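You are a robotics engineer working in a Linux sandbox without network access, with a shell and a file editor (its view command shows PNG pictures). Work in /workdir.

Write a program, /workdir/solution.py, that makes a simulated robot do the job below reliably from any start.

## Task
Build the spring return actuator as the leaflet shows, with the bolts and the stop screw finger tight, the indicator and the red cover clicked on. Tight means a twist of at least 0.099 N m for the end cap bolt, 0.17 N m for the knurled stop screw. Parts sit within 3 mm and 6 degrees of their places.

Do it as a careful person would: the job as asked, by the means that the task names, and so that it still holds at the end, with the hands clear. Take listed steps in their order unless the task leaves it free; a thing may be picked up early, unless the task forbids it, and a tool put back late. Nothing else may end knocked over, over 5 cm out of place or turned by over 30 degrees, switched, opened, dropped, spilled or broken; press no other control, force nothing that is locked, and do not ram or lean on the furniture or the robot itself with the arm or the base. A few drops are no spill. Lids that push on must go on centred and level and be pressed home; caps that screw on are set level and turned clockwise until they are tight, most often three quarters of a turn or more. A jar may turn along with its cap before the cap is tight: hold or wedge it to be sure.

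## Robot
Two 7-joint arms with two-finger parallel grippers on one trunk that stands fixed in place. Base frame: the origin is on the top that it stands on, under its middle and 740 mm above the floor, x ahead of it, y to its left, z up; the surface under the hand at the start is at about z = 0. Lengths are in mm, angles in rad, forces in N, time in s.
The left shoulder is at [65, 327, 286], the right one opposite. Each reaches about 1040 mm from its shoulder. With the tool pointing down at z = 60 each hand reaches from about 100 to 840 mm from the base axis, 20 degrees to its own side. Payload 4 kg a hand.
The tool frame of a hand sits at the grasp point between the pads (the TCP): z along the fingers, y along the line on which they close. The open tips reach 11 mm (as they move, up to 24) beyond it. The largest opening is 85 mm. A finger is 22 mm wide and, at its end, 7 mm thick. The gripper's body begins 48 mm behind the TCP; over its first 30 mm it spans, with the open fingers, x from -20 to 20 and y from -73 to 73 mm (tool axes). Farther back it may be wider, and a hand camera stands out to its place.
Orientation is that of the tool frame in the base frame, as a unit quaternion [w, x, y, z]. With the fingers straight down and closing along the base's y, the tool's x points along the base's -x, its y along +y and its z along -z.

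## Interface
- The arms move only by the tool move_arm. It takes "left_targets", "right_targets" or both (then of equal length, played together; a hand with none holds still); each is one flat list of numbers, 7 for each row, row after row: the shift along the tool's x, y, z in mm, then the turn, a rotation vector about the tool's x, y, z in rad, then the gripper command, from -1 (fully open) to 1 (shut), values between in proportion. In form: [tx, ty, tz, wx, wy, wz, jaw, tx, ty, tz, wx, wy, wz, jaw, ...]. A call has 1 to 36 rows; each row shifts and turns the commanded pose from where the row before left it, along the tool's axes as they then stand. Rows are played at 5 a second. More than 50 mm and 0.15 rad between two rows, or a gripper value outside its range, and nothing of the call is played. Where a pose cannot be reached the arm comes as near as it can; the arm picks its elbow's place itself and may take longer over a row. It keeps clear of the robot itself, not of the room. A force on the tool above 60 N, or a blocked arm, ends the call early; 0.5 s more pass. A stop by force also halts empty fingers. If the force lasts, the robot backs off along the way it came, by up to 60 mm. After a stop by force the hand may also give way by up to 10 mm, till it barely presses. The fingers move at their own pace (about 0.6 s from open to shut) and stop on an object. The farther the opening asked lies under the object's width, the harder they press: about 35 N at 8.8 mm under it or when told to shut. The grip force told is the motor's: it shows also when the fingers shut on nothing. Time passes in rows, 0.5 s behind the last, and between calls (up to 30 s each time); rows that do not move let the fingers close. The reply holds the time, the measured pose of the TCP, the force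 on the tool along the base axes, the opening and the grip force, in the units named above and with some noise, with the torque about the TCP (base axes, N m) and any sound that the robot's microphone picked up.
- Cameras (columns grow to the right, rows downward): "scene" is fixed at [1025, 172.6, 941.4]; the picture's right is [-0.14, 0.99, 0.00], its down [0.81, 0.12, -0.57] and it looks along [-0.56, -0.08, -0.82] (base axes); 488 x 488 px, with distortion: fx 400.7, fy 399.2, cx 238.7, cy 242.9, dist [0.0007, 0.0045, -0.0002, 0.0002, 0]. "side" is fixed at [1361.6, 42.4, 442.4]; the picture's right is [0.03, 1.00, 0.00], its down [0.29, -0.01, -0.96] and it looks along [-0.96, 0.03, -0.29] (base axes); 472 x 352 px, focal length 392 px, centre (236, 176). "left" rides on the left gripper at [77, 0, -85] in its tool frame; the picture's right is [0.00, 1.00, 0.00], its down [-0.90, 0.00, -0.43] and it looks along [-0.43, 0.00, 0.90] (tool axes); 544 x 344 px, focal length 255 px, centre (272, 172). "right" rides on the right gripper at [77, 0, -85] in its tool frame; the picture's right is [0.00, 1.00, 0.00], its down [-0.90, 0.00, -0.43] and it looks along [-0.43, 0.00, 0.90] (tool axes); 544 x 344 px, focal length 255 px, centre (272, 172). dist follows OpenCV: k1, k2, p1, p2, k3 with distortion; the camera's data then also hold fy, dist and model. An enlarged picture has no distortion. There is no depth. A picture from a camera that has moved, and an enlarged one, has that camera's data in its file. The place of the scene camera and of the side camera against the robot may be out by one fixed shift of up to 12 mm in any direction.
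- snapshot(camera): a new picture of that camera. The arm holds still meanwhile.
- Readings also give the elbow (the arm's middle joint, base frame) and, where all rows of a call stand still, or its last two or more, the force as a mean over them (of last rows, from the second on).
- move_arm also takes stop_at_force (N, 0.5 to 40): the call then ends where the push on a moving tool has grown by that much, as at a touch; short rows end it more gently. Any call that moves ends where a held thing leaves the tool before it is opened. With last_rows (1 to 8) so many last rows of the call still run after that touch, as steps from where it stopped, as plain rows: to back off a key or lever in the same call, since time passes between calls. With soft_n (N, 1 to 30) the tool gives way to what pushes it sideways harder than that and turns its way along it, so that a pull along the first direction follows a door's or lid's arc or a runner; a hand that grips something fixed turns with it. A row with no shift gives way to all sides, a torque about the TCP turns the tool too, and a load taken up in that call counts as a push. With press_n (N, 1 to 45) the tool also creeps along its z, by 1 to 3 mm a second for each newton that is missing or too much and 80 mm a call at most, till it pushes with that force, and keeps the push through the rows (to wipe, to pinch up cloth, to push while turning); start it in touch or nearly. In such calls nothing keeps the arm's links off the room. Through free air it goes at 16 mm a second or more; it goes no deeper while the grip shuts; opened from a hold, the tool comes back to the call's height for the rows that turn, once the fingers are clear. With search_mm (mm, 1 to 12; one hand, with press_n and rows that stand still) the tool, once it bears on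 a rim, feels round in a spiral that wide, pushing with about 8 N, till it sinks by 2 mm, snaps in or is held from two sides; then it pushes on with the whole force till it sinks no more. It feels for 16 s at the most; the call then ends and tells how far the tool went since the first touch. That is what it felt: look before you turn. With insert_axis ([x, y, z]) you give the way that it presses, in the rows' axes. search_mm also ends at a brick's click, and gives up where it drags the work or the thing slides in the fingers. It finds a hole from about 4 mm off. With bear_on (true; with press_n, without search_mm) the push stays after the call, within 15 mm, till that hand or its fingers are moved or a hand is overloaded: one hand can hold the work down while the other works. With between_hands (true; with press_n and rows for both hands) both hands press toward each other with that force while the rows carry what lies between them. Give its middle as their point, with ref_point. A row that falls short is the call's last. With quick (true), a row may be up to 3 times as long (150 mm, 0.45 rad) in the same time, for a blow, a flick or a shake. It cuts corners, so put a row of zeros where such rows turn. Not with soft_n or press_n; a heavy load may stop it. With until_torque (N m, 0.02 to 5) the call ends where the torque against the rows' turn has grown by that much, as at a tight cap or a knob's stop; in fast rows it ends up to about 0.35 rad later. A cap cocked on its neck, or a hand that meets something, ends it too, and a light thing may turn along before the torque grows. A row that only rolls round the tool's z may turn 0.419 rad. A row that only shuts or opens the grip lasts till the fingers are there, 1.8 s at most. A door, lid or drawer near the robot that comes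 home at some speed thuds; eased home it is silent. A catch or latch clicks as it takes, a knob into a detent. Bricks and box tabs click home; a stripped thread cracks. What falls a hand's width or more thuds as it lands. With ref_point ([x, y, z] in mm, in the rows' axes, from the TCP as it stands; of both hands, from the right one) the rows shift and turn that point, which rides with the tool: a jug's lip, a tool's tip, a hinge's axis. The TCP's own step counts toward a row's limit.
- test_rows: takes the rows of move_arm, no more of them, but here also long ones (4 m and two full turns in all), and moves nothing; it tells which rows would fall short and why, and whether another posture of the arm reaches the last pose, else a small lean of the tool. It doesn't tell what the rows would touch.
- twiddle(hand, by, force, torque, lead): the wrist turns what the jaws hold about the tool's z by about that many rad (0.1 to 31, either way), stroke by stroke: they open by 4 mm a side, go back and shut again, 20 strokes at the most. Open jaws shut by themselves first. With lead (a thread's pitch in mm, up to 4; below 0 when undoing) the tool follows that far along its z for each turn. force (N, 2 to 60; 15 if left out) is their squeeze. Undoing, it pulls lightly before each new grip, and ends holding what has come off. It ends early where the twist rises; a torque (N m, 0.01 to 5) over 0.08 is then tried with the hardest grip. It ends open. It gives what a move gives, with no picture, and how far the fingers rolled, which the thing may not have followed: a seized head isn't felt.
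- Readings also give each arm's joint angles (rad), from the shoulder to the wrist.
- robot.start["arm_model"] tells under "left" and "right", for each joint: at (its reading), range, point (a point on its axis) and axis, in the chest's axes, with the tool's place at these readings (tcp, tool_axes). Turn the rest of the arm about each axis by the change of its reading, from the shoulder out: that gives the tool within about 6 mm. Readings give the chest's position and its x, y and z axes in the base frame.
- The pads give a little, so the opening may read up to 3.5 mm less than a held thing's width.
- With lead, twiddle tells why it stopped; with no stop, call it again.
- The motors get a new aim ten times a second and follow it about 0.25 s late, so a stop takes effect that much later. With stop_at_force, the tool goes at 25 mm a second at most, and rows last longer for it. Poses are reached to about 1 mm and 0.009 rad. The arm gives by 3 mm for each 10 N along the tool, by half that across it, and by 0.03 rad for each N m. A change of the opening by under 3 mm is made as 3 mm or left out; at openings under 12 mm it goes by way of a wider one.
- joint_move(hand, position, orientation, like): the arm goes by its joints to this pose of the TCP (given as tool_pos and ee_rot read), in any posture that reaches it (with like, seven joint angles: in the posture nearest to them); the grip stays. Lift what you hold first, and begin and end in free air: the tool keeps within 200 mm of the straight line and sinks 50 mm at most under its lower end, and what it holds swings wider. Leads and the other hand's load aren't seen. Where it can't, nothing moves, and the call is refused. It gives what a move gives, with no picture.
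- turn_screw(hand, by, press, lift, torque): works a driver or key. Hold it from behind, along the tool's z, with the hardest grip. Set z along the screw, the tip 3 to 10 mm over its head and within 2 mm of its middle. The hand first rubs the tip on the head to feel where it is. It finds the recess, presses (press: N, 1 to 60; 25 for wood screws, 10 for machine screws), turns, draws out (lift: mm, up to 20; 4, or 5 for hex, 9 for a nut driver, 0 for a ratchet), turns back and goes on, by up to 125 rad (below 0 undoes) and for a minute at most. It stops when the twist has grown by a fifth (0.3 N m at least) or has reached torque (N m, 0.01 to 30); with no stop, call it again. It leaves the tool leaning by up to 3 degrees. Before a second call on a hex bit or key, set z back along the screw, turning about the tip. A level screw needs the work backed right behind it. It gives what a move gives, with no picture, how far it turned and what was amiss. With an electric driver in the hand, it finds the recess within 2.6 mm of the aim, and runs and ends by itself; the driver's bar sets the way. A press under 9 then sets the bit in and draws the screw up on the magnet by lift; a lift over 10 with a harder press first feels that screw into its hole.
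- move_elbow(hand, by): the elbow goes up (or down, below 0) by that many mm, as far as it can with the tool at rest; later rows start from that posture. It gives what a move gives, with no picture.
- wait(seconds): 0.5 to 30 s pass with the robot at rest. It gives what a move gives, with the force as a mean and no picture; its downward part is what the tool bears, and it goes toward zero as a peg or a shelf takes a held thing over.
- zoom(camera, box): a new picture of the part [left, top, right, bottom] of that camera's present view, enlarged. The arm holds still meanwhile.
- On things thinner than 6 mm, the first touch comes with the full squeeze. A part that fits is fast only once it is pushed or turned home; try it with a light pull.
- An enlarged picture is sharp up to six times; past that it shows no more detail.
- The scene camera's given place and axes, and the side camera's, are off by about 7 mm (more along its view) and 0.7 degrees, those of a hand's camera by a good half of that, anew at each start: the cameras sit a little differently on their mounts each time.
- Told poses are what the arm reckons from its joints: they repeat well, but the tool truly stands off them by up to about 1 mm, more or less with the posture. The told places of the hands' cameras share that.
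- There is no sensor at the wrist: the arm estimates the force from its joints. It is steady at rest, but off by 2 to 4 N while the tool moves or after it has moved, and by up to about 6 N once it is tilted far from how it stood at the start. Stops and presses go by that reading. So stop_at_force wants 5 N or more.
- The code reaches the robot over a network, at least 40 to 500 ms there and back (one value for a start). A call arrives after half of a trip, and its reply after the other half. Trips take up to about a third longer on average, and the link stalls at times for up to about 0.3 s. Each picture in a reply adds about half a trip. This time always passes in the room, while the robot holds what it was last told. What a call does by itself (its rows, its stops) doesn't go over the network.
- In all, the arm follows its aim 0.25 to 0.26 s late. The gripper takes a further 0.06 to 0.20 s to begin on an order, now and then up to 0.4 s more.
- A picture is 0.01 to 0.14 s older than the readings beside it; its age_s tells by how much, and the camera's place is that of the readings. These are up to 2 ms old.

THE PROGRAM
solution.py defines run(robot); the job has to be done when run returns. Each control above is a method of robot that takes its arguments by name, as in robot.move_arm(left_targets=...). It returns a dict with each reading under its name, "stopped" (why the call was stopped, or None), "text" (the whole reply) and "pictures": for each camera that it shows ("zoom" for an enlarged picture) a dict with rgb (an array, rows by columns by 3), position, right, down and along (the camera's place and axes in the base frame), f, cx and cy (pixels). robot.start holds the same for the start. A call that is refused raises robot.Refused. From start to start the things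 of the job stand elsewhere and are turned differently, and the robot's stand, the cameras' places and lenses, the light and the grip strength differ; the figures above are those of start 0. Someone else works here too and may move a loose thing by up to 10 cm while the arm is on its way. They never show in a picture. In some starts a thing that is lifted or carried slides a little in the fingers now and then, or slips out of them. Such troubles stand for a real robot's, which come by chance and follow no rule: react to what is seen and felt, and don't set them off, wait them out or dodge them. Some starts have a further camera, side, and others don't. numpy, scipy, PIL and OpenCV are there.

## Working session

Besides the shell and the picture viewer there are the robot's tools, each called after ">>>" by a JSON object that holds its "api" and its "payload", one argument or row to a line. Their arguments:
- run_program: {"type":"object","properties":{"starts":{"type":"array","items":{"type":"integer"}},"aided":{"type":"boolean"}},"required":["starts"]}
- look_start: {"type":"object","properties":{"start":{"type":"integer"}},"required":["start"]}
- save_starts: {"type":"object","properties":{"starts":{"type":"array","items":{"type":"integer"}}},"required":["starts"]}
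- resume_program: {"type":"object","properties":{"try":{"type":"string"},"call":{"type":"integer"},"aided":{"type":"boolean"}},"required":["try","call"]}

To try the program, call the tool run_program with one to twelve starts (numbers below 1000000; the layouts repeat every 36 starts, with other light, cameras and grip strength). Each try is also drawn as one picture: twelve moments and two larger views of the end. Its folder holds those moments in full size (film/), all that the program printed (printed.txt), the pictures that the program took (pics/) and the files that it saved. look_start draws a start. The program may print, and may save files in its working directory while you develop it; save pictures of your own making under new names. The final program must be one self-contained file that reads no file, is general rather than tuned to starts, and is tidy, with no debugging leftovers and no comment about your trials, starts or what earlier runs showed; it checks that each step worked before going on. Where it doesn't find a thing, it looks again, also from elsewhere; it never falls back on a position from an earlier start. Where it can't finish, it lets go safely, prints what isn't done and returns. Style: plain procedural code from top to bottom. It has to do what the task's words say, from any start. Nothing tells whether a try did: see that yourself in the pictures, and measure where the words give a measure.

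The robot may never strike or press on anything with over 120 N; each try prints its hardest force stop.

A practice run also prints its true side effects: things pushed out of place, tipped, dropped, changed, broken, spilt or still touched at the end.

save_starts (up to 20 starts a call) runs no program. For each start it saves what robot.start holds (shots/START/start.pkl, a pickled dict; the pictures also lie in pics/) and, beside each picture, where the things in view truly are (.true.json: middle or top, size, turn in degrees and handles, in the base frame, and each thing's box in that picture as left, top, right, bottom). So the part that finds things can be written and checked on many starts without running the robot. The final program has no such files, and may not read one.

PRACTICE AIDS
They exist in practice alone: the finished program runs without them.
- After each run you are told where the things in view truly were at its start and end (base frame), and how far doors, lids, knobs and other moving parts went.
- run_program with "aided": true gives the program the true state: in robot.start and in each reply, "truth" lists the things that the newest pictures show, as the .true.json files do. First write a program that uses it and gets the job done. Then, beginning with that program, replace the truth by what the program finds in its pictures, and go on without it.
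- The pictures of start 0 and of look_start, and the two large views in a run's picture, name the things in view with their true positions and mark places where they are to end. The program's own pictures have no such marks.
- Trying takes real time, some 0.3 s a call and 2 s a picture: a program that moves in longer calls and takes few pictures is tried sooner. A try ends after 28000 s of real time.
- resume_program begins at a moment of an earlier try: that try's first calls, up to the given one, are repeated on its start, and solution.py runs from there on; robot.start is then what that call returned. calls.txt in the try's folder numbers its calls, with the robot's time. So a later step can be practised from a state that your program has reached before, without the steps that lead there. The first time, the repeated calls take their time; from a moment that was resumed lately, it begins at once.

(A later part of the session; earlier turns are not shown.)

```bash
cd /workdir && cat src/50_find.py; cat t8.py off.py mk.sh exp/dev.py exp/e8.py
```

```text
# ---------------------------------------------------------------- finding things

CELL = 2.0  # mm to a cell of the bench's maps
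WHOLE_BENCH = vec(-80, -420), vec(900, 640)
GREYS = ("dark", "metal", "white")


def standing(things):
    """The things that can hide others: all but the flat holders."""
    return [thing for thing in things if thing["kind"] == "foot" or KINDS[thing["kind"]][1] != "dark"]


def colour_maps(colour, pics, region):
    """Gives a function for the map, at a height, of how far the pictures agree on a colour that nothing known explains."""
    layers, size = [], tuple(np.ceil((region[1] - region[0]) / CELL).astype(int).tolist())
    for pic in pics:
        alike, unlike = [*pic["fingers"], *POSTS], []
        for thing in standing(S["things"]):
            own = KINDS.get(thing["kind"], (0, "metal"))[1]
            same = own == colour or (own in GREYS and colour in GREYS) or thing["kind"] in ("body", "leaflet")
            (alike if same else unlike).append((FORMS[thing["kind"]], thing["pose"]))
        free = 1 - silhouette(pic, alike)
        like = likeness(cv2.GaussianBlur(pic["rgb"], (0, 0), 0.8), colour) * free
        layers.append(np.dstack([like, np.maximum(free * (1 - silhouette(pic, unlike)), like)]))

    @functools.lru_cache(24)
    def level(z):
        total = np.zeros((size[1], size[0], 2), np.float32)
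        for pic, layer in zip(pics, layers):
            K = np.array([[pic["f"], 0, pic["centre"][0]], [0, pic["f"], pic["centre"][1]], [0, 0, 1]])
            H = K @ pic["axes"].T @ np.column_stack([CELL * EX, CELL * EY, vec(*region[0], z) - pic["at"]])
            warped = cv2.warpPerspective(layer, H, size, flags=cv2.INTER_LINEAR | cv2.WARP_INVERSE_MAP)
            total += warped * (H[2, 0] * np.arange(size[0]) + H[2, 1] * np.arange(size[1])[:, None] + H[2, 2] > 0)[..., None]
        return (total[..., 0] + 0.1) / (total[..., 1] + 0.3)

    return level


def resting_poses(kind, up, lift):
    """The poses, over the bench's origin, of a thing that rests with a given side up, turned every way."""
    form, period = FORMS[kind], KINDS[kind][2]
    R = frame(up, EX + 0.01 * EY if abs(up[2]) > 0.99 else EZ).T
    z = S["bench"] + lift - (form["corners"] @ up).min()
    span, step = period if abs(up[2]) > 0.99 else 360, 15 if form["size"] < 100 else 5
    return [(z * EZ, about(EZ, yaw) @ R) for yaw in range(0, max(span, 1), step)]


def halo(form, R):
    """Points round a thing, level with its core, at which its colour has ended."""
    if len(form["halo"]):
        return form["halo"]
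    outward = np.concatenate([circle(r, 12) for r in (8, 12, 16, 21)]) @ R
    X = (form["core"][:, None] + outward).reshape(-1, 3)
    X = X[np.abs(distance(form, (np.zeros(3), np.eye(3)), X) - 7) < 2]
    return X[np.argsort(np.arctan2(*(X @ R.T).T[:2]))][np.linspace(0, len(X) - 1, 16).astype(int)]


def votes(kind, pics, region, wanted):
    """The likeliest poses of a kind of thing by its colour alone, a few for each way in which it can rest."""
    form, level, found = FORMS[kind], colour_maps(KINDS[kind][1], pics, region), []
    pad = int(form["size"] / CELL) + 15
    for up, lift in [(up, lift) for up, lifts in KINDS[kind][3] for lift in lifts]:
        poses, padded, best, which = resting_poses(kind, up, lift), {}, np.float32(-1), 0
        core, rim = form["core"], halo(form, poses[0][1])
        marks, weights = np.concatenate([core, rim]), [1 / len(core)] * len(core) + [-0.9 / len(rim)] * len(rim)
        for k, pose in enumerate(poses):
            vote = 0
            for (x, y, z), weight in zip(marks @ pose[1].T + pose[0], weights):
                z, column, row = 3 * round(z / 3), pad + round(x / CELL), pad + round(y / CELL)
                if z not in padded:
                    padded[z] = np.pad(level(z) - 1 / 3, pad)
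                vote = vote + weight * padded[z][row:row - 2 * pad, column:column - 2 * pad]
            best, which = np.maximum(best, vote), np.where(vote > best, k, which)
        smooth = cv2.GaussianBlur(best, (0, 0), 1.5)
        rows, columns = np.nonzero((smooth == ndimage.maximum_filter(smooth, 9)) & (best > 0.08))
        peaks = [(smooth[row, column], moved(poses[which[row, column]], vec(*region[0], 0) + CELL * vec(column, row, 0)))
                 for row, column in zip(rows, columns)]
        peaks = (peak for peak in sorted(peaks, key=lambda peak: -peak[0]) if not overlaps(kind, peak[1]))
        found += itertools.islice(peaks, wanted)
    return found


def in_sight(kind, pose, pic, blockers):
    """Which of a thing's core points a picture shows, and where."""
    X = FORMS[kind]["core"] @ pose[1].T + pose[0]
    uv = project(pic, X)
    seen = inside(pic, uv, 2)
    for form, other in [*pic["fingers"], *blockers] if seen.any() else ():
        seen &= ~hidden(form, other, X, pic["at"])
    return seen, uv


def colour_share(kind, pose, pics, blockers):
    """How much of a thing at this pose has its colour in the pictures."""
    likes = []
    for pic in pics:
        seen, uv = in_sight(kind, pose, pic, blockers)
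        likes += list(likeness(sample(pic["rgb"], uv), KINDS[kind][1])[seen])
    return float(np.mean(likes)) if likes else 0.0


def blockers_near(pose, *left_out):
    """The shapes that may hide a part of a thing at this pose."""
    return [(FORMS[thing["kind"]], thing["pose"]) for thing in S["things"] if all(thing is not out for out in left_out)
            and np.linalg.norm(thing["pose"][0] - pose[0]) < 2 * FORMS[thing["kind"]]["size"] + 60]


def spun(pose, degrees, axis=EZ):
    return pose[0], about(axis, degrees) @ pose[1]


def overlaps(kind, pose):
    """Whether a thing at this pose would stand where a known one does."""
    X = FORMS[kind]["core"] @ pose[1].T + pose[0]
    if KINDS[kind][1] == "dark":
        X[:, 2] = S["bench"] + 2
    return any((distance(FORMS[thing["kind"]], thing["pose"], X) < 0.5).mean() > 0.2 for thing in S["things"])


def hovers(kind, pose):
    """How far a thing at this pose is from anything that could bear it."""
    X = np.concatenate([FORMS[kind]["skin"], FORMS[kind]["corners"]]) @ pose[1].T + pose[0]
    return gaps(X, np.zeros(len(X)), others()).min()


def examine(kind, pose, pics, slack):
    """Draws a rough pose onto the pictures; gives (score, pose)."""
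    form, blockers = FORMS[kind], blockers_near(pose)
    shown = [in_sight(kind, pose, pic, blockers)[0].mean() for pic in pics]
    pics = [pics[k] for k in sorted(range(len(pics)), key=lambda k: -shown[k] * pics[k]["f"] ** 0.2)[:6] if shown[k] > 0.2]
    if not pics or colour_share(kind, pose, pics, blockers) < 0.15:
        return 0.0, pose
    span = max(KINDS[kind][2], 1) if abs(pose[1][2, 2]) > 0.99 else 360
    step = min(15, 280 / np.linalg.norm((form["skin"] @ pose[1].T)[:, :2], axis=1).max())
    turns = np.arange(0, span, step) if span < 52 * step else (step * np.arange(-3, 4) + vec(0, 180)[:, None]).ravel()
    rough = scan(form, [spun(pose, turn_by) for turn_by in turns], pics[:3], (EX, EY), slack, blockers, 80)
    loose = 5 if kind == "piston" else 0.3
    free = freedom([3 * EX, 3 * EY, (3 if kind in ("piston", "body") else 0.3) * EZ], [loose * EX, loose * EY, 4 * EZ])
    found = []
    for _, pose in rough[:2]:
        pose, share = fit(form, pose, pics, free, 2.5, blockers)
        share *= min(1.0, colour_share(kind, pose, pics, blockers) / 0.5)
        found.append((share * (0.6 if kind != "piston" and hovers(kind, pose) > 3 else 1), pose))
    return max(found, key=lambda entry: entry[0])


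def detect(kind, pics, wanted, region=WHOLE_BENCH, slack=6.0):
    """Adds to the known things up to so many of a kind that the pictures show; gives those."""
    added, seen = [], [(*examine(kind, pose, pics, slack), vote) for vote, pose in votes(kind, pics, region, wanted + 2)]
    for score, pose, vote in sorted(seen, key=lambda entry: -entry[0] * min(entry[2], 0.6)):
        ok = not overlaps(kind, pose)
        S.setdefault("dbg2", []).append((kind, score, pose, ok, vote))
        if score > 0.25 and len(added) < wanted and ok:
            added.append({"kind": kind, "pose": pose, "score": score, "vote": vote})
            S["things"].append(added[-1])
    return added


def adjust_camera(hand, pics):
    """Finds the body and the error of a hand's camera from pictures of the body's top."""
    body, marks = S["body"], np.concatenate([BOLT_PLACES + BODY_TOP * EZ, circle(39, 4, BODY_TOP + 5)])
    seen, top = [], body["pose"][0] + BODY_TOP * EZ
    for pic in pics:
        sight = frame(top - pic["at"], EX + 0.1 * EY)
        tries = [moved(body["pose"], sight[:, 2] * depth) for depth in range(-20, 21, 4)]
        pose = scan(FORMS["body"], tries, [pic], sight.T, 14)[0][1]
        for reach in (3.0, 1.2):
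            pose, share = fit(FORMS["body"], pose, [pic], freedom(np.eye(3) * 4, np.eye(3) * 1.5), reach, centre=top)
        if share > 0.65:
            seen.append((pic, project(pic, marks @ pose[1].T + pose[0])))
    if len(seen) < 4:
        return False

    def misfit(x):
        pose = nudged(body["pose"], vec(*x[6:9], 0, 0, x[9]), body["pose"][0])
        errors = [x[:3] / 4, x[3:6] / 0.008, x[6:9] / (20 if hand == "left" else 1)]
        for pic, uv in seen:
            place_camera(pic, x[:6])
            off = (project(pic, marks @ pose[1].T + pose[0]) - uv) * np.linalg.norm(top - pic["at"]) / pic["f"]
            errors += [off.mean(0) / 0.25, (off - off.mean(0)).ravel() / 0.08]
        return np.concatenate(errors)

    x = least_squares(misfit, np.concatenate([S["camera_error"][hand], np.zeros(4)]), loss="soft_l1",
                      x_scale=vec(1, 1, 1, 0.005, 0.005, 0.005, 1, 1, 1, 0.005)).x
    S["dbg"] = misfit(x), len(seen)
    S["camera_error"][hand] = x[:6]
    body["pose"] = nudged(body["pose"], vec(*x[6:9], 0, 0, x[9]), body["pose"][0])
    S["bench"] = body["pose"][0][2]
    return True
from off import *
import sys
def prep(s):
    P,o,T=cal(s); B=S['body']['pose']; tiles=[p for k,p in enumerate(P[:20]) if k%5]
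    g=np.array([(x,y,0) for x in range(100,700,20) for y in range(-200,400,20)],float)
    c=np.concatenate([sample(p['rgb'],project(p,g))[inside(p,project(p,g))] for p in tiles]); c=c[(c[:,0]>1.2*c[:,2])&(c[:,1]>c[:,2])&(c[:,0]>c[:,1])]
    S['gain']=BENCH_COLOUR/np.median(c,0); S['things']=[]
    return P,tiles,B,T
SHOW=('pinion','stop screw','bush')
if __name__=='__main__':
  for s in map(int,sys.argv[1:]):
    P,tiles,B,T=prep(s); t0=time.time(); print('START',s)
    for kind,(n,*_) in KINDS.items():
        t=time.time(); S['dbg2']=[]
        add=detect(kind,P[:20] if kind not in('body','leaflet') else P[:20:5],n)
        if kind=='body': S['things']=[S['body'],dict(kind='foot',pose=B)]
        inb=lambda p:compose(inverse(B),p)
        nxt=[(round(sc,2),round(float(v),2),np.round(inb(p)[0]).astype(int).tolist()) for k,sc,p,ok,v in S['dbg2'] if ok and all(p is not a['pose'] for a in add)][:1]
        if kind in SHOW or len(add)<n or min(a['score']*a['vote'] for a in add)<max([0.15]+[x[0]*x[1]*1.6 for x in nxt]):
          print(f'  {kind:13} {time.time()-t:4.1f}s',' '.join(f"[{a['score']:.2f} v{a['vote']:.2f} {np.round(inb(a['pose'])[0]).astype(int).tolist()} T{angle_between(a['pose'][1][:,2],EZ):.0f} y{azimuth(inb(a['pose'])[1][:,0 if a['pose'][1][2,2]>0.9 else 2]):.0f}]" for a in add),'| next',nxt)
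    print('  total',round(time.time()-t0))
    ims=[draw(p,[(FORMS[t['kind']],t['pose']) for t in S['things']],1,blockers=[(FORMS['body'],moved(B,-2*EZ))]) for p in tiles]
    mont(ims,f'v/d{s}.png',4,1.0)
from ana import *
from truth import truth
import time
STARTS=(1,2,3,8,9,11,12,17,19)
def load(s,run='013',err=np.zeros(6)):
    P=[]
    for e,f in picsof(f'/workdir/runs/{run}_start{s}'):
        p=picture(loadpic(f),err,[(hand_form(round(e['now']['left_width'])),toolof(e))]); p['hand']='left'; P.append(p)
    return P
def cal(s):
    P=load(s); o,T=truth(s); S.clear()
    S.update(body=dict(kind='body',pose=(vec(*o,0)+vec(3,-4,0),about(EZ,47))),camera_error={'left':np.zeros(6)})
    ok=adjust_camera('left',P[20:])
    for p in P: place_camera(p,S['camera_error']['left'])
    return P,o,T
if __name__=='__main__':
  for s in STARTS:
    t=time.time(); P,o,T=cal(s); b=S['body']['pose']; e=S['camera_error']['left']
    print(s,b[0]-vec(*o,0),round(azimuth(b[1][:,0]),2),e[:3],np.degrees(e[3:]),S['dbg'][1],np.sqrt(np.mean(S['dbg'][0][9:]**2)).round(2),round(time.time()-t,1))
#!/bin/bash
# mk.sh exp/file.py : dev build ; mk.sh : final build
cd /workdir
if [ -z "$1" ]; then cat src/*.py > solution.py; else cat src/*.py exp/dev.py "$@" > solution.py; fi
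cat src/*.py > sol.py
python3 -c "import ast;ast.parse(open('solution.py').read())"

# ================= dev only
import pickle, time, sys
np.set_printoptions(precision=2, suppress=True, linewidth=200)
_call = call
LOG = []
def call(name, **a):
    r = _call(name, **a)
    n = S['ncall'] = S.get('ncall', 0) + 1
    LOG.append(dict(n=n, name=name, args=a, text=r.get('text'), stopped=r.get('stopped'), truth=r.get('truth'), now={k: v for k, v in S['now'].items() if k not in ('arm_model', 'text', 'truth')}))
    return r
def dump():
    pickle.dump(LOG, open('log.pkl', 'wb'))
def st(h, tag='', want=None):
    p, R = tool(h)
    e = '' if want is None else f"err {p-want[0]} {rotvec(R@want[1].T)*1000}"
    print(f"[{S.get('ncall',0)}] {tag} t={S['now']['clock']} p={p} F={force(h)} w={opening(h)} q={joint_angles(h)} {e} {S['now'].get('stopped') or ''}")
def viewpose(P, az, lean, dist):
    R = tool_down(az, lean); return np.asarray(P, float) - R @ (CAMERA_PLACE + CAMERA_AXIS * dist), R
def rawzoom(h, z=3, c=(272, 172)):
    w, hh = 272 / z, 172 / z
    return call('zoom', camera=h, box=[c[0] - w, c[1] - hh, c[0] + w, c[1] + hh])['pictures']['zoom']
def jm(h, pose):
    f = postures(h, pose)
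    if not f:
        print('unreachable', pose[0]); return False
    try:
        by_joints(h, pose, f[0][1])
    except S['robot'].Refused as e:
        print('refused', e); return False
    return True
def side(P, z=6, cam='side'):
    raw = S['start_pics'][cam]; uv = project(picture(raw), np.asarray(P, float)); h, w = raw['rgb'].shape[:2]
    return call('zoom', camera=cam, box=[uv[0]-w/2/z, uv[1]-h/2/z, uv[0]+w/2/z, uv[1]+h/2/z])['pictures']['zoom']
def extra(r):
    t = [l for l in r['text'].split('\n') if not l.startswith(('left_', 'right_', 'chest', 'clock', 'left joints', 'right joints'))]
    if t: print('    >>', ' | '.join(t))
def run(robot):
    begin(robot); t0=time.time(); h='left'
    p=[t for t in robot.start['truth'] if t['name']=='actuator pinion'][0]['centre']
    B=(vec(p[0],p[1],0)-about(EZ,45)@vec(160,-135,0),about(EZ,45))
    S['things']=[dict(kind='body',pose=B),dict(kind='x',form=shape(solids=[((-600,-300,0),(500,400,270))]),pose=B)]
    try:
        travel('right',REST['right'])
        for cam,az in (((700,200),315),((502,-5),315),((290,-215),315),((220,195),225)):
            R=tool_down(az); travel(h,(vec(*cam,420)-R@CAMERA_PLACE,R)); st(h,'station')
            shoot(h,(0,0,544,344))
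            for x in (45,272):
                for y in (0,143): shoot(h,(x,y,x+227,y+143.5))
        S['things'][1]['form']=shape(solids=[((-100,140,0),(500,400,270))])
        for az,lean,d in ((225,0,190),(270,-20,300),(315,25,200),(0,-25,180),(45,0,190),(80,-15,260),(340,5,170)):
            P=view_pose(B[0]+EZ*150,az,lean,d)
            if can_stand(h,P): travel(h,P); look(h,B[0]+EZ*150,75); st(h,f'cal {az}',P)
            else: print('skip',az)
    finally:
        print(time.time()-t0); dump()
```

```bash
cd /workdir && cat exp/common.py exp/e3.py exp/e4.py exp/e5.py exp/e7.py; cat t9.py fake.py truth.py; cat ana.py
```

```text
B0=(vec(364.87,201.35,-1),about(EZ,45))
CAL0=vec(*[-0.52039, -4.13916, -4.43335, -0.00466, 0.00075, -0.00311])
def b(*p): return B0[0]+B0[1]@vec(*p)
def toB(p): return (p-B0[0])@B0[1]
def inB(p,R=np.eye(3)): return compose(B0,(vec(*p),R))
def lookat(h,P,r):
    T=tool(h); Y=(P-T[0])@T[1]-CAMERA_PLACE; d=Y@CAMERA_AXIS; dn=np.cross(CAMERA_AXIS,EY)
    c=(272+254.8*Y[1]/d,172+254.8*(Y@dn)/d); z=float(np.clip(172/(254.8*r/d),1,6))
    c=(np.clip(c[0],272/z,544-272/z),np.clip(c[1],172/z,344-172/z))
    return picture(rawzoom(h,z,(float(c[0]),float(c[1]))),CAL0)
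def show(tag,pose,s): print('  ',tag,toB(pose[0]),'z',pose[1][:,2]@B0[1],'yaw',round(azimuth(pose[1][:,0])-45,1),round(s,2))
def says(h,tag,r): print(f"[{S.get('ncall')}] {tag} t={S['now']['clock']} B={toB(tool(h)[0])} F={force(h)@B0[1]} w={opening(h)} {r['stopped']}"); extra(r)
def grab(h,name,pose,az,zt,wd,off=vec(0,0,0),hover=60,extra_open=14):
    "tips at part-z zt"
    R=tool_down(az); form=FORMS[name]
    G=lambda q:(q[0]+off+EZ*(zt+tip_reach(wd)),R)
    jm(h,moved(G(pose),EZ*(hover+50))); set_jaws(h,wd+extra_open); pics=[lookat(h,pose[0],form['size']+10)]
    line(h,moved(G(pose),EZ*25)); pics.append(lookat(h,pose[0],form['size']+5))
    pose,s=fit(form,pose,pics,freedom([3*EX,3*EY,.5*EZ],[3*EZ]),3.0); show(name,pose,s)
    r=line(h,G(pose),stop_at_force=10); says(h,'down',r)
    r=set_jaws(h,0); says(h,'grip',r); held=compose(inverse(tool(h)),pose); held[0][1]=0 if name!='seal' else held[0][1]
    return held
def run(robot):
    begin(robot); S['start_pics']=START_PICS; t0=time.time(); h='left'
    try: steps(h)
    finally: print(time.time()-t0); dump()
START_PICS=None
def sidez(P,z=6):
    raw=dict(position=[1361.6,42.4,442.4],right=[0.03,1,0],down=[0.29,-0.01,-0.96],along=[-0.96,0.03,-0.29],f=392,cx=236,cy=176,rgb=np.zeros((352,472,3)))
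    S['start_pics']={'side':raw}; side(P,z)
def lower(h,T,z0,z1,n,**o):
    for z in np.linspace(z0,z1,n+1)[1:]:
        r=line(h,T(z),step=4,stop_at_force=10); says(h,f'  z={z:.1f} got {z+tool(h)[0][2]-T(z)[0][2]:.1f}',r)
        if r['stopped']: break
def up(h,z): line(h,moved(S['aim'][h],EZ*(z-S['aim'][h][0][2])))
def mv(h,rows,**o):
    r=call('move_arm',**{h+'_targets':[float(x) for row in rows for x in row]},**o)
    for row in rows: S['aim'][h]=compose(S['aim'][h],(vec(*row[:3]),turn(row[3:6])))
    if r['stopped']: S['aim'][h]=tool(h)
    S['jaw'][h]=rows[-1][6]
    return r
B0=(vec(364.87,201.35,-1),about(EZ,45))
def b(*p): return B0[0]+B0[1]@vec(*p)
def toB(p): return (p-B0[0])@B0[1]
V=B0[1][:,1]
def run(robot):
    begin(robot); S['start_pics']=robot.start['pictures']; t0=time.time()
    jm('right',(vec(350,-380,330),tool_down(0))); h='left'
    for name,P,wd,lean,gv,v0,v1 in (('pinion',b(160,-135,19),17.6,20,-33,-115,-30),('bush',b(218,-129,23),33.4,20,-12,-92,-47.5),('collar',b(270,-135,20.7),29.4,15,-6,-85,-62.5),('indicator',b(324,-135,24.7),37.4,10,-3,-89,-75)):
        R=tool_down(315,lean); depth=tip_reach(wd)-(9 if name!='pinion' else 8)
        off=V*gv-R[:,2]*depth
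        if name in('bush','collar'): off=off+R[:,0]*0
        G=(P+off,R)
        jm(h,moved(G,EZ*110)); set_jaws(h,wd+14)
        r=line(h,moved(G,EZ*25),G,step=25); st(h,name+' down',G)
        r=set_jaws(h,0); st(h,'grip'); extra(r); print(S['now']['left_finger_force'])
        line(h,moved(G,EZ*60)); st(h,'lift'); rawzoom(h,2,(272,200))
        T=lambda v:(b(0,v,100)+off,R)
        line(h,moved(G,EZ*90),T(v0-15),T(v0)); st(h,'before',T(v0)); rawzoom(h,2,(272,200)); side(b(0,-70,100))
        for v in np.linspace(v0,v1,int((v1-v0)/(10 if name=='pinion' else 6))+2)[1:]:
            r=line(h,T(v),step=4,stop_at_force=15); print('   ',round(v,1),toB(tool(h)[0]-off),force(h)@B0[1],r['stopped']); extra(r)
            if r['stopped']: break
        if name!='pinion':
            r=play(h,[[0]*6]*8,press_n=25 if name!='indicator' else 40,insert_axis=(R.T@V).tolist(),search_mm=3); print('   press',toB(tool(h)[0]-off),force(h)@B0[1],r['stopped']); extra(r)
        side(b(0,-70,100))
        set_jaws(h,wd+12); st(h,'open')
        line(h,moved(S['aim'][h],-V*30+EZ*0),moved(S['aim'][h],-V*50+EZ*30)); rawzoom(h,3,(272,200))
        if name=='pinion':
            set_jaws(h,0); Q=lambda v:(b(0,v-11,100)-R[:,2]*17,R)
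            line(h,moved(Q(-105),EZ*30),Q(-100)); 
            r=line(h,Q(-70),step=4,stop_at_force=12); print('  push',toB(tool(h)[0]-Q(0)[0]+b(0,0,0)),force(h)@B0[1],r['stopped']); extra(r); side(b(0,-70,100))
            line(h,Q(-110),moved(Q(-110),EZ*40))
    print(time.time()-t0); dump()
def steps(h):
    line(h,moved(S['aim'][h],EZ*120))
    held=grab(h,'piston',inB((-139.86,-97.08,76.3),about(EZ,28.7)),315+28.7,2,16,hover=80)
    line(h,moved(S['aim'][h],EZ*170)); T=lambda z:compose(inB((0,0,z)),inverse(held))
    jm(h,T(250)); sidez(b(0,0,330),3); line(h,T(228)); lookat(h,b(0,0,190),80)
    line(h,T(178),stop_at_force=10); lookat(h,b(0,0,165),70); lower(h,T,178,130,8); sidez(b(0,0,160))
    set_jaws(h,28); line(h,moved(S['aim'][h],EZ*70)); p=lookat(h,b(0,0,150),60)
    zt=tool(h)[0][2]-70-tip_reach(16)-2+1
    pis,s=fit(FORMS['piston'],inB((0,0,zt)),[p],freedom([.3*EX,.3*EY,3*EZ],[3*EZ]),3.0); show('piston in',pis,s)
    for k,(u,v) in enumerate([(-254,-245),(-174,84),(-185,32),(-199,-222),(-57,-167),(-319,-192)]):
        line(h,moved(S['aim'][h],EZ*(260-S['aim'][h][0][2])))
        jm(h,(b(u,v,240),tool_down(340)))
        held=grab(h,'spring',inB((u,v,19)),340,8,15.6)
        r=line(h,moved(S['aim'][h],EZ*220)); says(h,'up',r)
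        az=min((45+60*k+90,45+60*k-90),key=lambda a:abs(wrap(a-340))); P=compose(pis,(POCKETS[k],np.eye(3)))[0]; R=tool_down(az)
        T=lambda z:(P+EZ*(z+19)-R@held[0],R)
        jm(h,T(70)); line(h,T(5)); lookat(h,P+EZ*20,40); lower(h,T,5,-9,2)
        r=set_jaws(h,22); line(h,moved(S['aim'][h],EZ*60))
    lookat(h,b(0,0,160),60); sidez(b(0,0,160))
def up(h,z): line(h,moved(S['aim'][h],EZ*(z-S['aim'][h][0][2])))
def steps(h):
    up(h,260)
    # seal
    form=FORMS['seal']; pose=inB((-300.4,20.3,16.9))
    def wall(c,ang,roll=15):
        r=heading(ang); z=-np.cos(np.radians(roll))*EZ-np.sin(np.radians(roll))*r; R=frame(z,heading(ang-90))
        return c+42.6*r-z*(tip_reach(4.6)-2.8),R
    G=wall(pose[0],45); jm(h,moved(G,EZ*200)); set_jaws(h,16); line(h,moved(G,EZ*90)); pics=[lookat(h,pose[0],55)]
    pose,s=fit(form,pose,pics,freedom([3*EX,3*EY,.3*EZ]),3.0); show('seal',pose,s); G=wall(pose[0],45)
    line(h,moved(G,EZ*20)); says(h,'down',line(h,G,stop_at_force=10)); lookat(h,pose[0],55); says(h,'grip',set_jaws(h,0)); lookat(h,pose[0],55)
    up(h,240); T=lambda z:wall(b(0,0,z),75); jm(h,T(220)); p=lookat(h,b(0,0,220),55); sidez(b(0,0,200))
    q,s=fit(form,inB((0,0,220)),[p],freedom([2*EX,2*EY,2*EZ],[5*EX,5*EY]),3.0); show('held seal',q,s)
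    line(h,T(170)); lower(h,T,170,157.5,3); sidez(b(0,0,160)); lookat(h,b(0,0,155),55); says(h,'open',set_jaws(h,10)); sidez(b(0,0,160))
    r=heading(75); line(h,moved(S['aim'][h],EZ*40+r*10),moved(S['aim'][h],EZ*70+r*10)); p=lookat(h,b(0,0,155),55); sidez(b(0,0,160))
    q,s=fit(form,inB((0,0,153)),[p],freedom([1*EX,1*EY,3*EZ],[3*EX,3*EY]),3.0); show('seal',q,s)
    up(h,290); set_jaws(h,30)
    for az in (270,360):
        jm(h,(vec(600,60,230),tool_down(az))); sidez(vec(600,60,330),2.6)
    set_jaws(h,85); sidez(vec(600,60,330),2.6)
    held=grab(h,'end cap',inB((33.07,-154.3,0),about(EZ,-83.4)),315+6.6,38.5,29.6,hover=90)
    up(h,330); T=lambda z:compose(inB((0,0,z),about(EZ,-90)),inverse(held)); jm(h,T(200)); lookat(h,b(0,0,200),80); line(h,T(190)); lower(h,T,190,146,8); sidez(b(0,0,170))
    says(h,'open',set_jaws(h,44)); up(h,300); p=lookat(h,b(0,0,190),70); sidez(b(0,0,170))
    q,s=fit(FORMS['end cap'],inB((0,0,150)),[p],freedom([1*EX,1*EY,3*EZ],[2*EX,2*EY,2*EZ]),3.0); show('cap',q,s)
    for k in range(2):
        held=grab(h,'bolt',inB((148+46*k,55,54)),315,2,13,hover=60)
        up(h,290); P=compose(q,(BOLT_PLACES[2*k],EX))[0]; R=tool_down(315); T=lambda z:(vec(P[0],P[1],z-1)-R@held[0],R)
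        line(h,T(255),T(243)); lookat(h,vec(P[0],P[1],210),45); lower(h,T,243,222,3); lower(h,T,222,184,3); sidez(b(0,0,190))
        for i in range(5):
            r=call('twiddle',hand=h,by=31,force=15,torque=0.15,lead=1.25); says(h,'twiddle',r); print(joint_angles(h)); 
            if 'rolled' in r['text'] and r['stopped']: break
            if i==0: sidez(b(0,0,190))
            if tool(h)[0][2]<186+2+22: break
        S['aim'][h]=tool(h); S['jaw'][h]=1-2*opening(h)/85; sidez(b(0,0,190)); up(h,290)
def steps(h):
    pose=inB((362.3,-58.3,10.8),frame(vec(-.76,-.65,.0),EZ)); form=FORMS['stop screw']
    def G(pose):
        a=pose[1][:,2]; dn=unit(-EZ+a*a[2]); z=unit(-a*0.84+dn); R=frame(z,EZ); return pose[0]+a*7.5-z*(tip_reach(22)-3.5),R
    up(h,300); jm(h,moved(G(pose),EZ*130)); set_jaws(h,36); line(h,moved(G(pose),EZ*25))
    says(h,'down',line(h,G(pose),stop_at_force=10)); lookat(h,pose[0],35); says(h,'grip',set_jaws(h,0)); held=compose(inverse(tool(h)),pose); held[0][1]=0
    up(h,290); X=compose(tool(h),held); p=lookat(h,X[0],35); R=tool(h)[1]
    show('held',X,0); show('fit',*fit(form,X,[p],freedom([2*R[:,0],2*R[:,2]],[5*R[:,1]]),2.0))
    best=min(range(0,360,15),key=lambda a:reach_cost(h,compose(inB((0,0,240),about(EZ,a)),inverse(held))))
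    T=lambda z:compose(inB((0.1,-0.3,z),about(EZ,best)),inverse(held))
    jm(h,T(290)); line(h,T(241)); lookat(h,b(0,0,225),40); sidez(b(0,0,215)); lower(h,T,241,210,6); sidez(b(0,0,215))
    R=T(0)[1]; r=play(h,[[0]*6]*4,press_n=8,search_mm=4,insert_axis=(R.T@-EZ).tolist()); says(h,'search',r); X=compose(tool(h),held); show('now',X,0); sidez(b(0,0,215)); lookat(h,b(0,0,220),40)
    if X[0][2]>232: return
    set_jaws(h,32); sidez(b(0,0,215)); line(h,moved(S['aim'][h],-S['aim'][h][1][:,2]*40+EZ*20)); sidez(b(0,0,215)); p=lookat(h,b(0,0,220),40)
    X,s=fit(form,X,[p],freedom([1*EX,1*EY,2*EZ],[5*EX,5*EY]),2.0); show('standing',X,s)
    up(h,330); R=tool_down(338); T=lambda z:(b(0.1,-0.3,z+3+tip_reach(22)),R); z=X[0][2]+1
    jm(h,T(z+70)); line(h,T(z+25)); lookat(h,b(0,0,z),30); line(h,T(z),stop_at_force=10); says(h,'grip',set_jaws(h,0))
    says(h,'seat',line(h,T(z-4),stop_at_force=6))
    for i in range(6):
        r=call('twiddle',hand=h,by=31,force=15,torque=0.3,lead=1.5); says(h,'twiddle',r); sidez(b(0,0,215))
        if r['stopped']: break
    S['aim'][h]=tool(h); S['jaw'][h]=1-2*opening(h)/85; up(h,300); lookat(h,b(0,0,215),30); sidez(b(0,0,215))
    held=grab(h,'cover',inB((194.7,-244.3,0)),315,7,27.8,hover=60)
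    up(h,300); R=tool_down(315); T=lambda z:(b(0.1,-0.3,z)-R@held[0],R)
    line(h,T(260),T(228)); lookat(h,b(0,0,225),30); sidez(b(0,0,215)); lower(h,T,228,202,5); sidez(b(0,0,215))
    says(h,'press',play(h,[[0]*6]*4,press_n=40,search_mm=2)); sidez(b(0,0,215)); lookat(h,b(0,0,215),30); set_jaws(h,40); up(h,290); p=lookat(h,b(0,0,215),30); sidez(b(0,0,215))
    show('cover',*fit(FORMS['cover'],inB((0,0,206)),[p],freedom([.3*EX,.3*EY,3*EZ]),3.0))
from t8 import *
ims=[]
for s in (11,19):
    P,tiles,B,T=prep(s); S['things']=[S['body'],dict(kind='foot',pose=B)]
    detect('leaflet',P[:20:5],1)
    lv=colour_maps('metal',P[:20],WHOLE_BENCH)
    for z in (12,58): ims.append(Image.fromarray((np.clip(lv(z),0,1)*255).astype(np.uint8)[::-1]).convert("RGB").resize((588,636)))
mont(ims,'v/a.png',2,1.0)
"kinematic stand-in for the robot: no physics, blank pictures"
import pickle,numpy as np,sol
from scipy.spatial.transform import Rotation
class Fake:
    class Refused(Exception): pass
    def __init__(s,start,m):
        s.m=m; s.start=pickle.load(open(f'/workdir/shots/{start}/start.pkl','rb')); s.now={k:v for k,v in s.start.items() if k!='pictures'}; s.t=0
    def put(s,h,pose,q):
        x,y,z,w=Rotation.from_matrix(pose[1]).as_quat(); s.now.update({h+'_tool_pos':list(pose[0]),h+'_ee_rot':[w,x,y,z],h+'_joint angles':list(q)})
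    def rep(s,**k): s.now['clock']=round(s.t,1); return {**s.now,'stopped':None,'text':'','pictures':{},**k}
    def joint_move(s,hand,position,orientation,like):
        w,x,y,z=orientation; s.t+=1+3*np.abs(np.array(like)-s.now[hand+'_joint angles']).max(); s.put(hand,(np.array(position),Rotation.from_quat([x,y,z,w]).as_matrix()),like); return s.rep()
    def move_arm(s,**a):
        m=s.m; h='left' if 'left_targets' in a else 'right'; P=m.tool(h); rows=np.reshape(a[h+'_targets'],(-1,7))
        for r in rows: P=m.compose(P,(r[:3],m.turn(r[3:6])))
        q=m.nearest_posture(h,P,m.joint_angles(h)); assert q is not None,P
        s.put(h,P,q); s.now[h+'_width']=(1-rows[-1,6])*42.5; s.t+=0.6+0.2*len(rows); return s.rep()
    def zoom(s,camera,box): s.t+=.3; return s.rep(pictures={'zoom':s.start['pictures'][camera]})
import json,glob,numpy as np
def truth(s):
    T={}
    for f in glob.glob(f'/workdir/shots/{s}/pics/*.true.json'):
        for t in json.load(open(f))['things']: T[(t['name'],tuple(t['centre']))]=t
    T=list(T.values()); p=[t for t in T if t['name']=='actuator pinion'][0]
    a=np.radians(45);R=np.array([[np.cos(a),np.sin(a)],[-np.sin(a),np.cos(a)]])
    o=np.array(p['centre'][:2])-R.T@(160,-135)
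    for t in T: t['B']=R@(np.array(t['centre'][:2])-o)
    return o,T
if __name__=='__main__':
  for s in range(20):
    o,T=truth(s)
    print(s,o.round(),' '.join(f"({t['B'][0]:.0f},{t['B'][1]:.0f},{t['centre'][2]:.0f}{'' if t['tilt']==0 else ' T%d'%t['tilt']})" for t in T if 'spring' in t['name']), '|',' '.join(f"{t['name'][9:12]}({t['B'][0]:.0f},{t['B'][1]:.0f},{t['centre'][2]:.0f} y{t['yaw']-45:.0f} T{t['tilt']})" for t in T if t['name'] in('actuator piston','actuator end cap')))
  print(set(t['name'] for s in range(20) for t in truth(s)[1]))
import pickle,json,glob,os,numpy as np,cv2
from PIL import Image
import sol
from sol import *
np.set_printoptions(precision=2, suppress=True, linewidth=200)
def rundir(n,start=None): return sorted(glob.glob(f'/workdir/runs/{n:03d}_*'))[0] if isinstance(n,int) else n
def loadlog(n): return pickle.load(open(rundir(n)+'/log.pkl','rb'))
def zooms(n): return sorted(glob.glob(rundir(n)+'/pics/*_zoom.png'),key=lambda f:int(os.path.basename(f).split('_')[0]))
def loadpic(f):
    p={k:(np.array(v) if isinstance(v,list) else v) for k,v in json.load(open(f[:-4]+'.json')).items()}
    p['rgb']=np.array(Image.open(f).convert('RGB')); return p
def toolof(e,h='left'):
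    w,x,y,z=e['now'][h+'_ee_rot']; return vec(*e['now'][h+'_tool_pos']),Rotation.from_quat([x,y,z,w]).as_matrix()
def picsof(n):
    L=[e for e in loadlog(n) if e['name']=='zoom']; Z=zooms(n); Z=Z[len(Z)-len(L):]
    return list(zip(L,Z))
def draw(pic,items,k=2,crop=None,color=(0,255,0),blockers=()):
    im=cv2.resize(np.clip(pic['rgb'],0,255).astype(np.uint8),None,fx=k,fy=k,interpolation=cv2.INTER_CUBIC)
    for form,pose in items:
        p,t=outline(form,pose,pic,blockers)
        if len(p)==0: continue
        uv=(project(pic,p@pose[1].T+pose[0])+0.5)*k-0.5
        for u,v in uv: cv2.circle(im,(int(round(u*16)),int(round(v*16))),12,color,-1,cv2.LINE_AA,4)
    if crop: im=im[crop[1]*k:crop[3]*k,crop[0]*k:crop[2]*k]
    return Image.fromarray(im)
def ortho(pic,pose,lo,hi,ppm,z=0,grid=5):
    "rectified view of plane z in the frame pose, with ticks"
    xs=np.arange(lo[0],hi[0],1/ppm); ys=np.arange(hi[1],lo[1],-1/ppm)
    P=np.dstack([*np.meshgrid(xs,ys),np.full((len(ys),len(xs)),z)])
    im=np.clip(sample(pic['rgb'],project(pic,P@pose[1].T+pose[0])),0,255).astype(np.uint8).copy()
    for x in np.arange(np.ceil(lo[0]/grid)*grid,hi[0],grid):
        u=int(round((x-lo[0])*ppm))
        for y in np.arange(np.ceil(lo[1]/grid)*grid,hi[1],grid):
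            v=int(round((hi[1]-y)*ppm)); cv2.circle(im,(u,v),1,(255,0,255),-1)
            if u<grid*ppm and y%(2*grid)==0: cv2.putText(im,f'{y:g}',(0,v),0,0.4,(0,255,0))
        if x%(2*grid)==0: cv2.putText(im,f'{x:g}',(u-8,im.shape[0]-3),0,0.4,(0,255,0))
    return Image.fromarray(im)
from mont import mont
def pic0(run,name):
    x=np.load('/workdir/cal0.npy'); return picture(loadpic(f'{rundir(run)}/pics/{name:03d}_zoom.png'),x[5:])
B0=(vec(364.87,201.35,0),about(EZ,45))
def inB(p,R=np.eye(3)): return compose(B0,(vec(*p),R))
def tri(pics,uvs):
    A=np.zeros((3,3)); b=np.zeros(3)
    for p,uv in zip(pics,uvs):
        d=unit(rays(p,uv)); M=np.eye(3)-np.outer(d,d); A+=M; b+=M@p['at']
    X=np.linalg.solve(A,b); return X
def toB(X): return (np.asarray(X)-B0[0])@B0[1]
def rzmap(pics,c,rs,zs,form=None,pose=None):
    a=np.linspace(0,2*np.pi,72,endpoint=False); out=np.zeros((len(zs),len(rs)))
    T=np.column_stack([-np.sin(a),np.cos(a),0*a])
    for i,z in enumerate(zs):
        X=np.stack([c[0]+rs[:,None]*np.cos(a),c[1]+rs[:,None]*np.sin(a),np.full((len(rs),72),z)],-1).reshape(-1,3)
        for p in pics:
            uv,n,_=traced(p,(np.zeros(3),np.eye(3)),X,np.tile(T,(len(rs),1)))
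            out[i]+=np.maximum(agreement(p,uv,n,1),0).reshape(len(rs),72).mean(1)/len(pics)
    mx=ndimage.maximum_filter(out,(9,5)); pk=sorted([(round(out[i,j],2),round(float(rs[j]),1),round(float(zs[i]),1)) for i,j in zip(*np.nonzero(out==mx))],reverse=True)
    return [tuple(map(float,p)) for p in pk[:10]]
```

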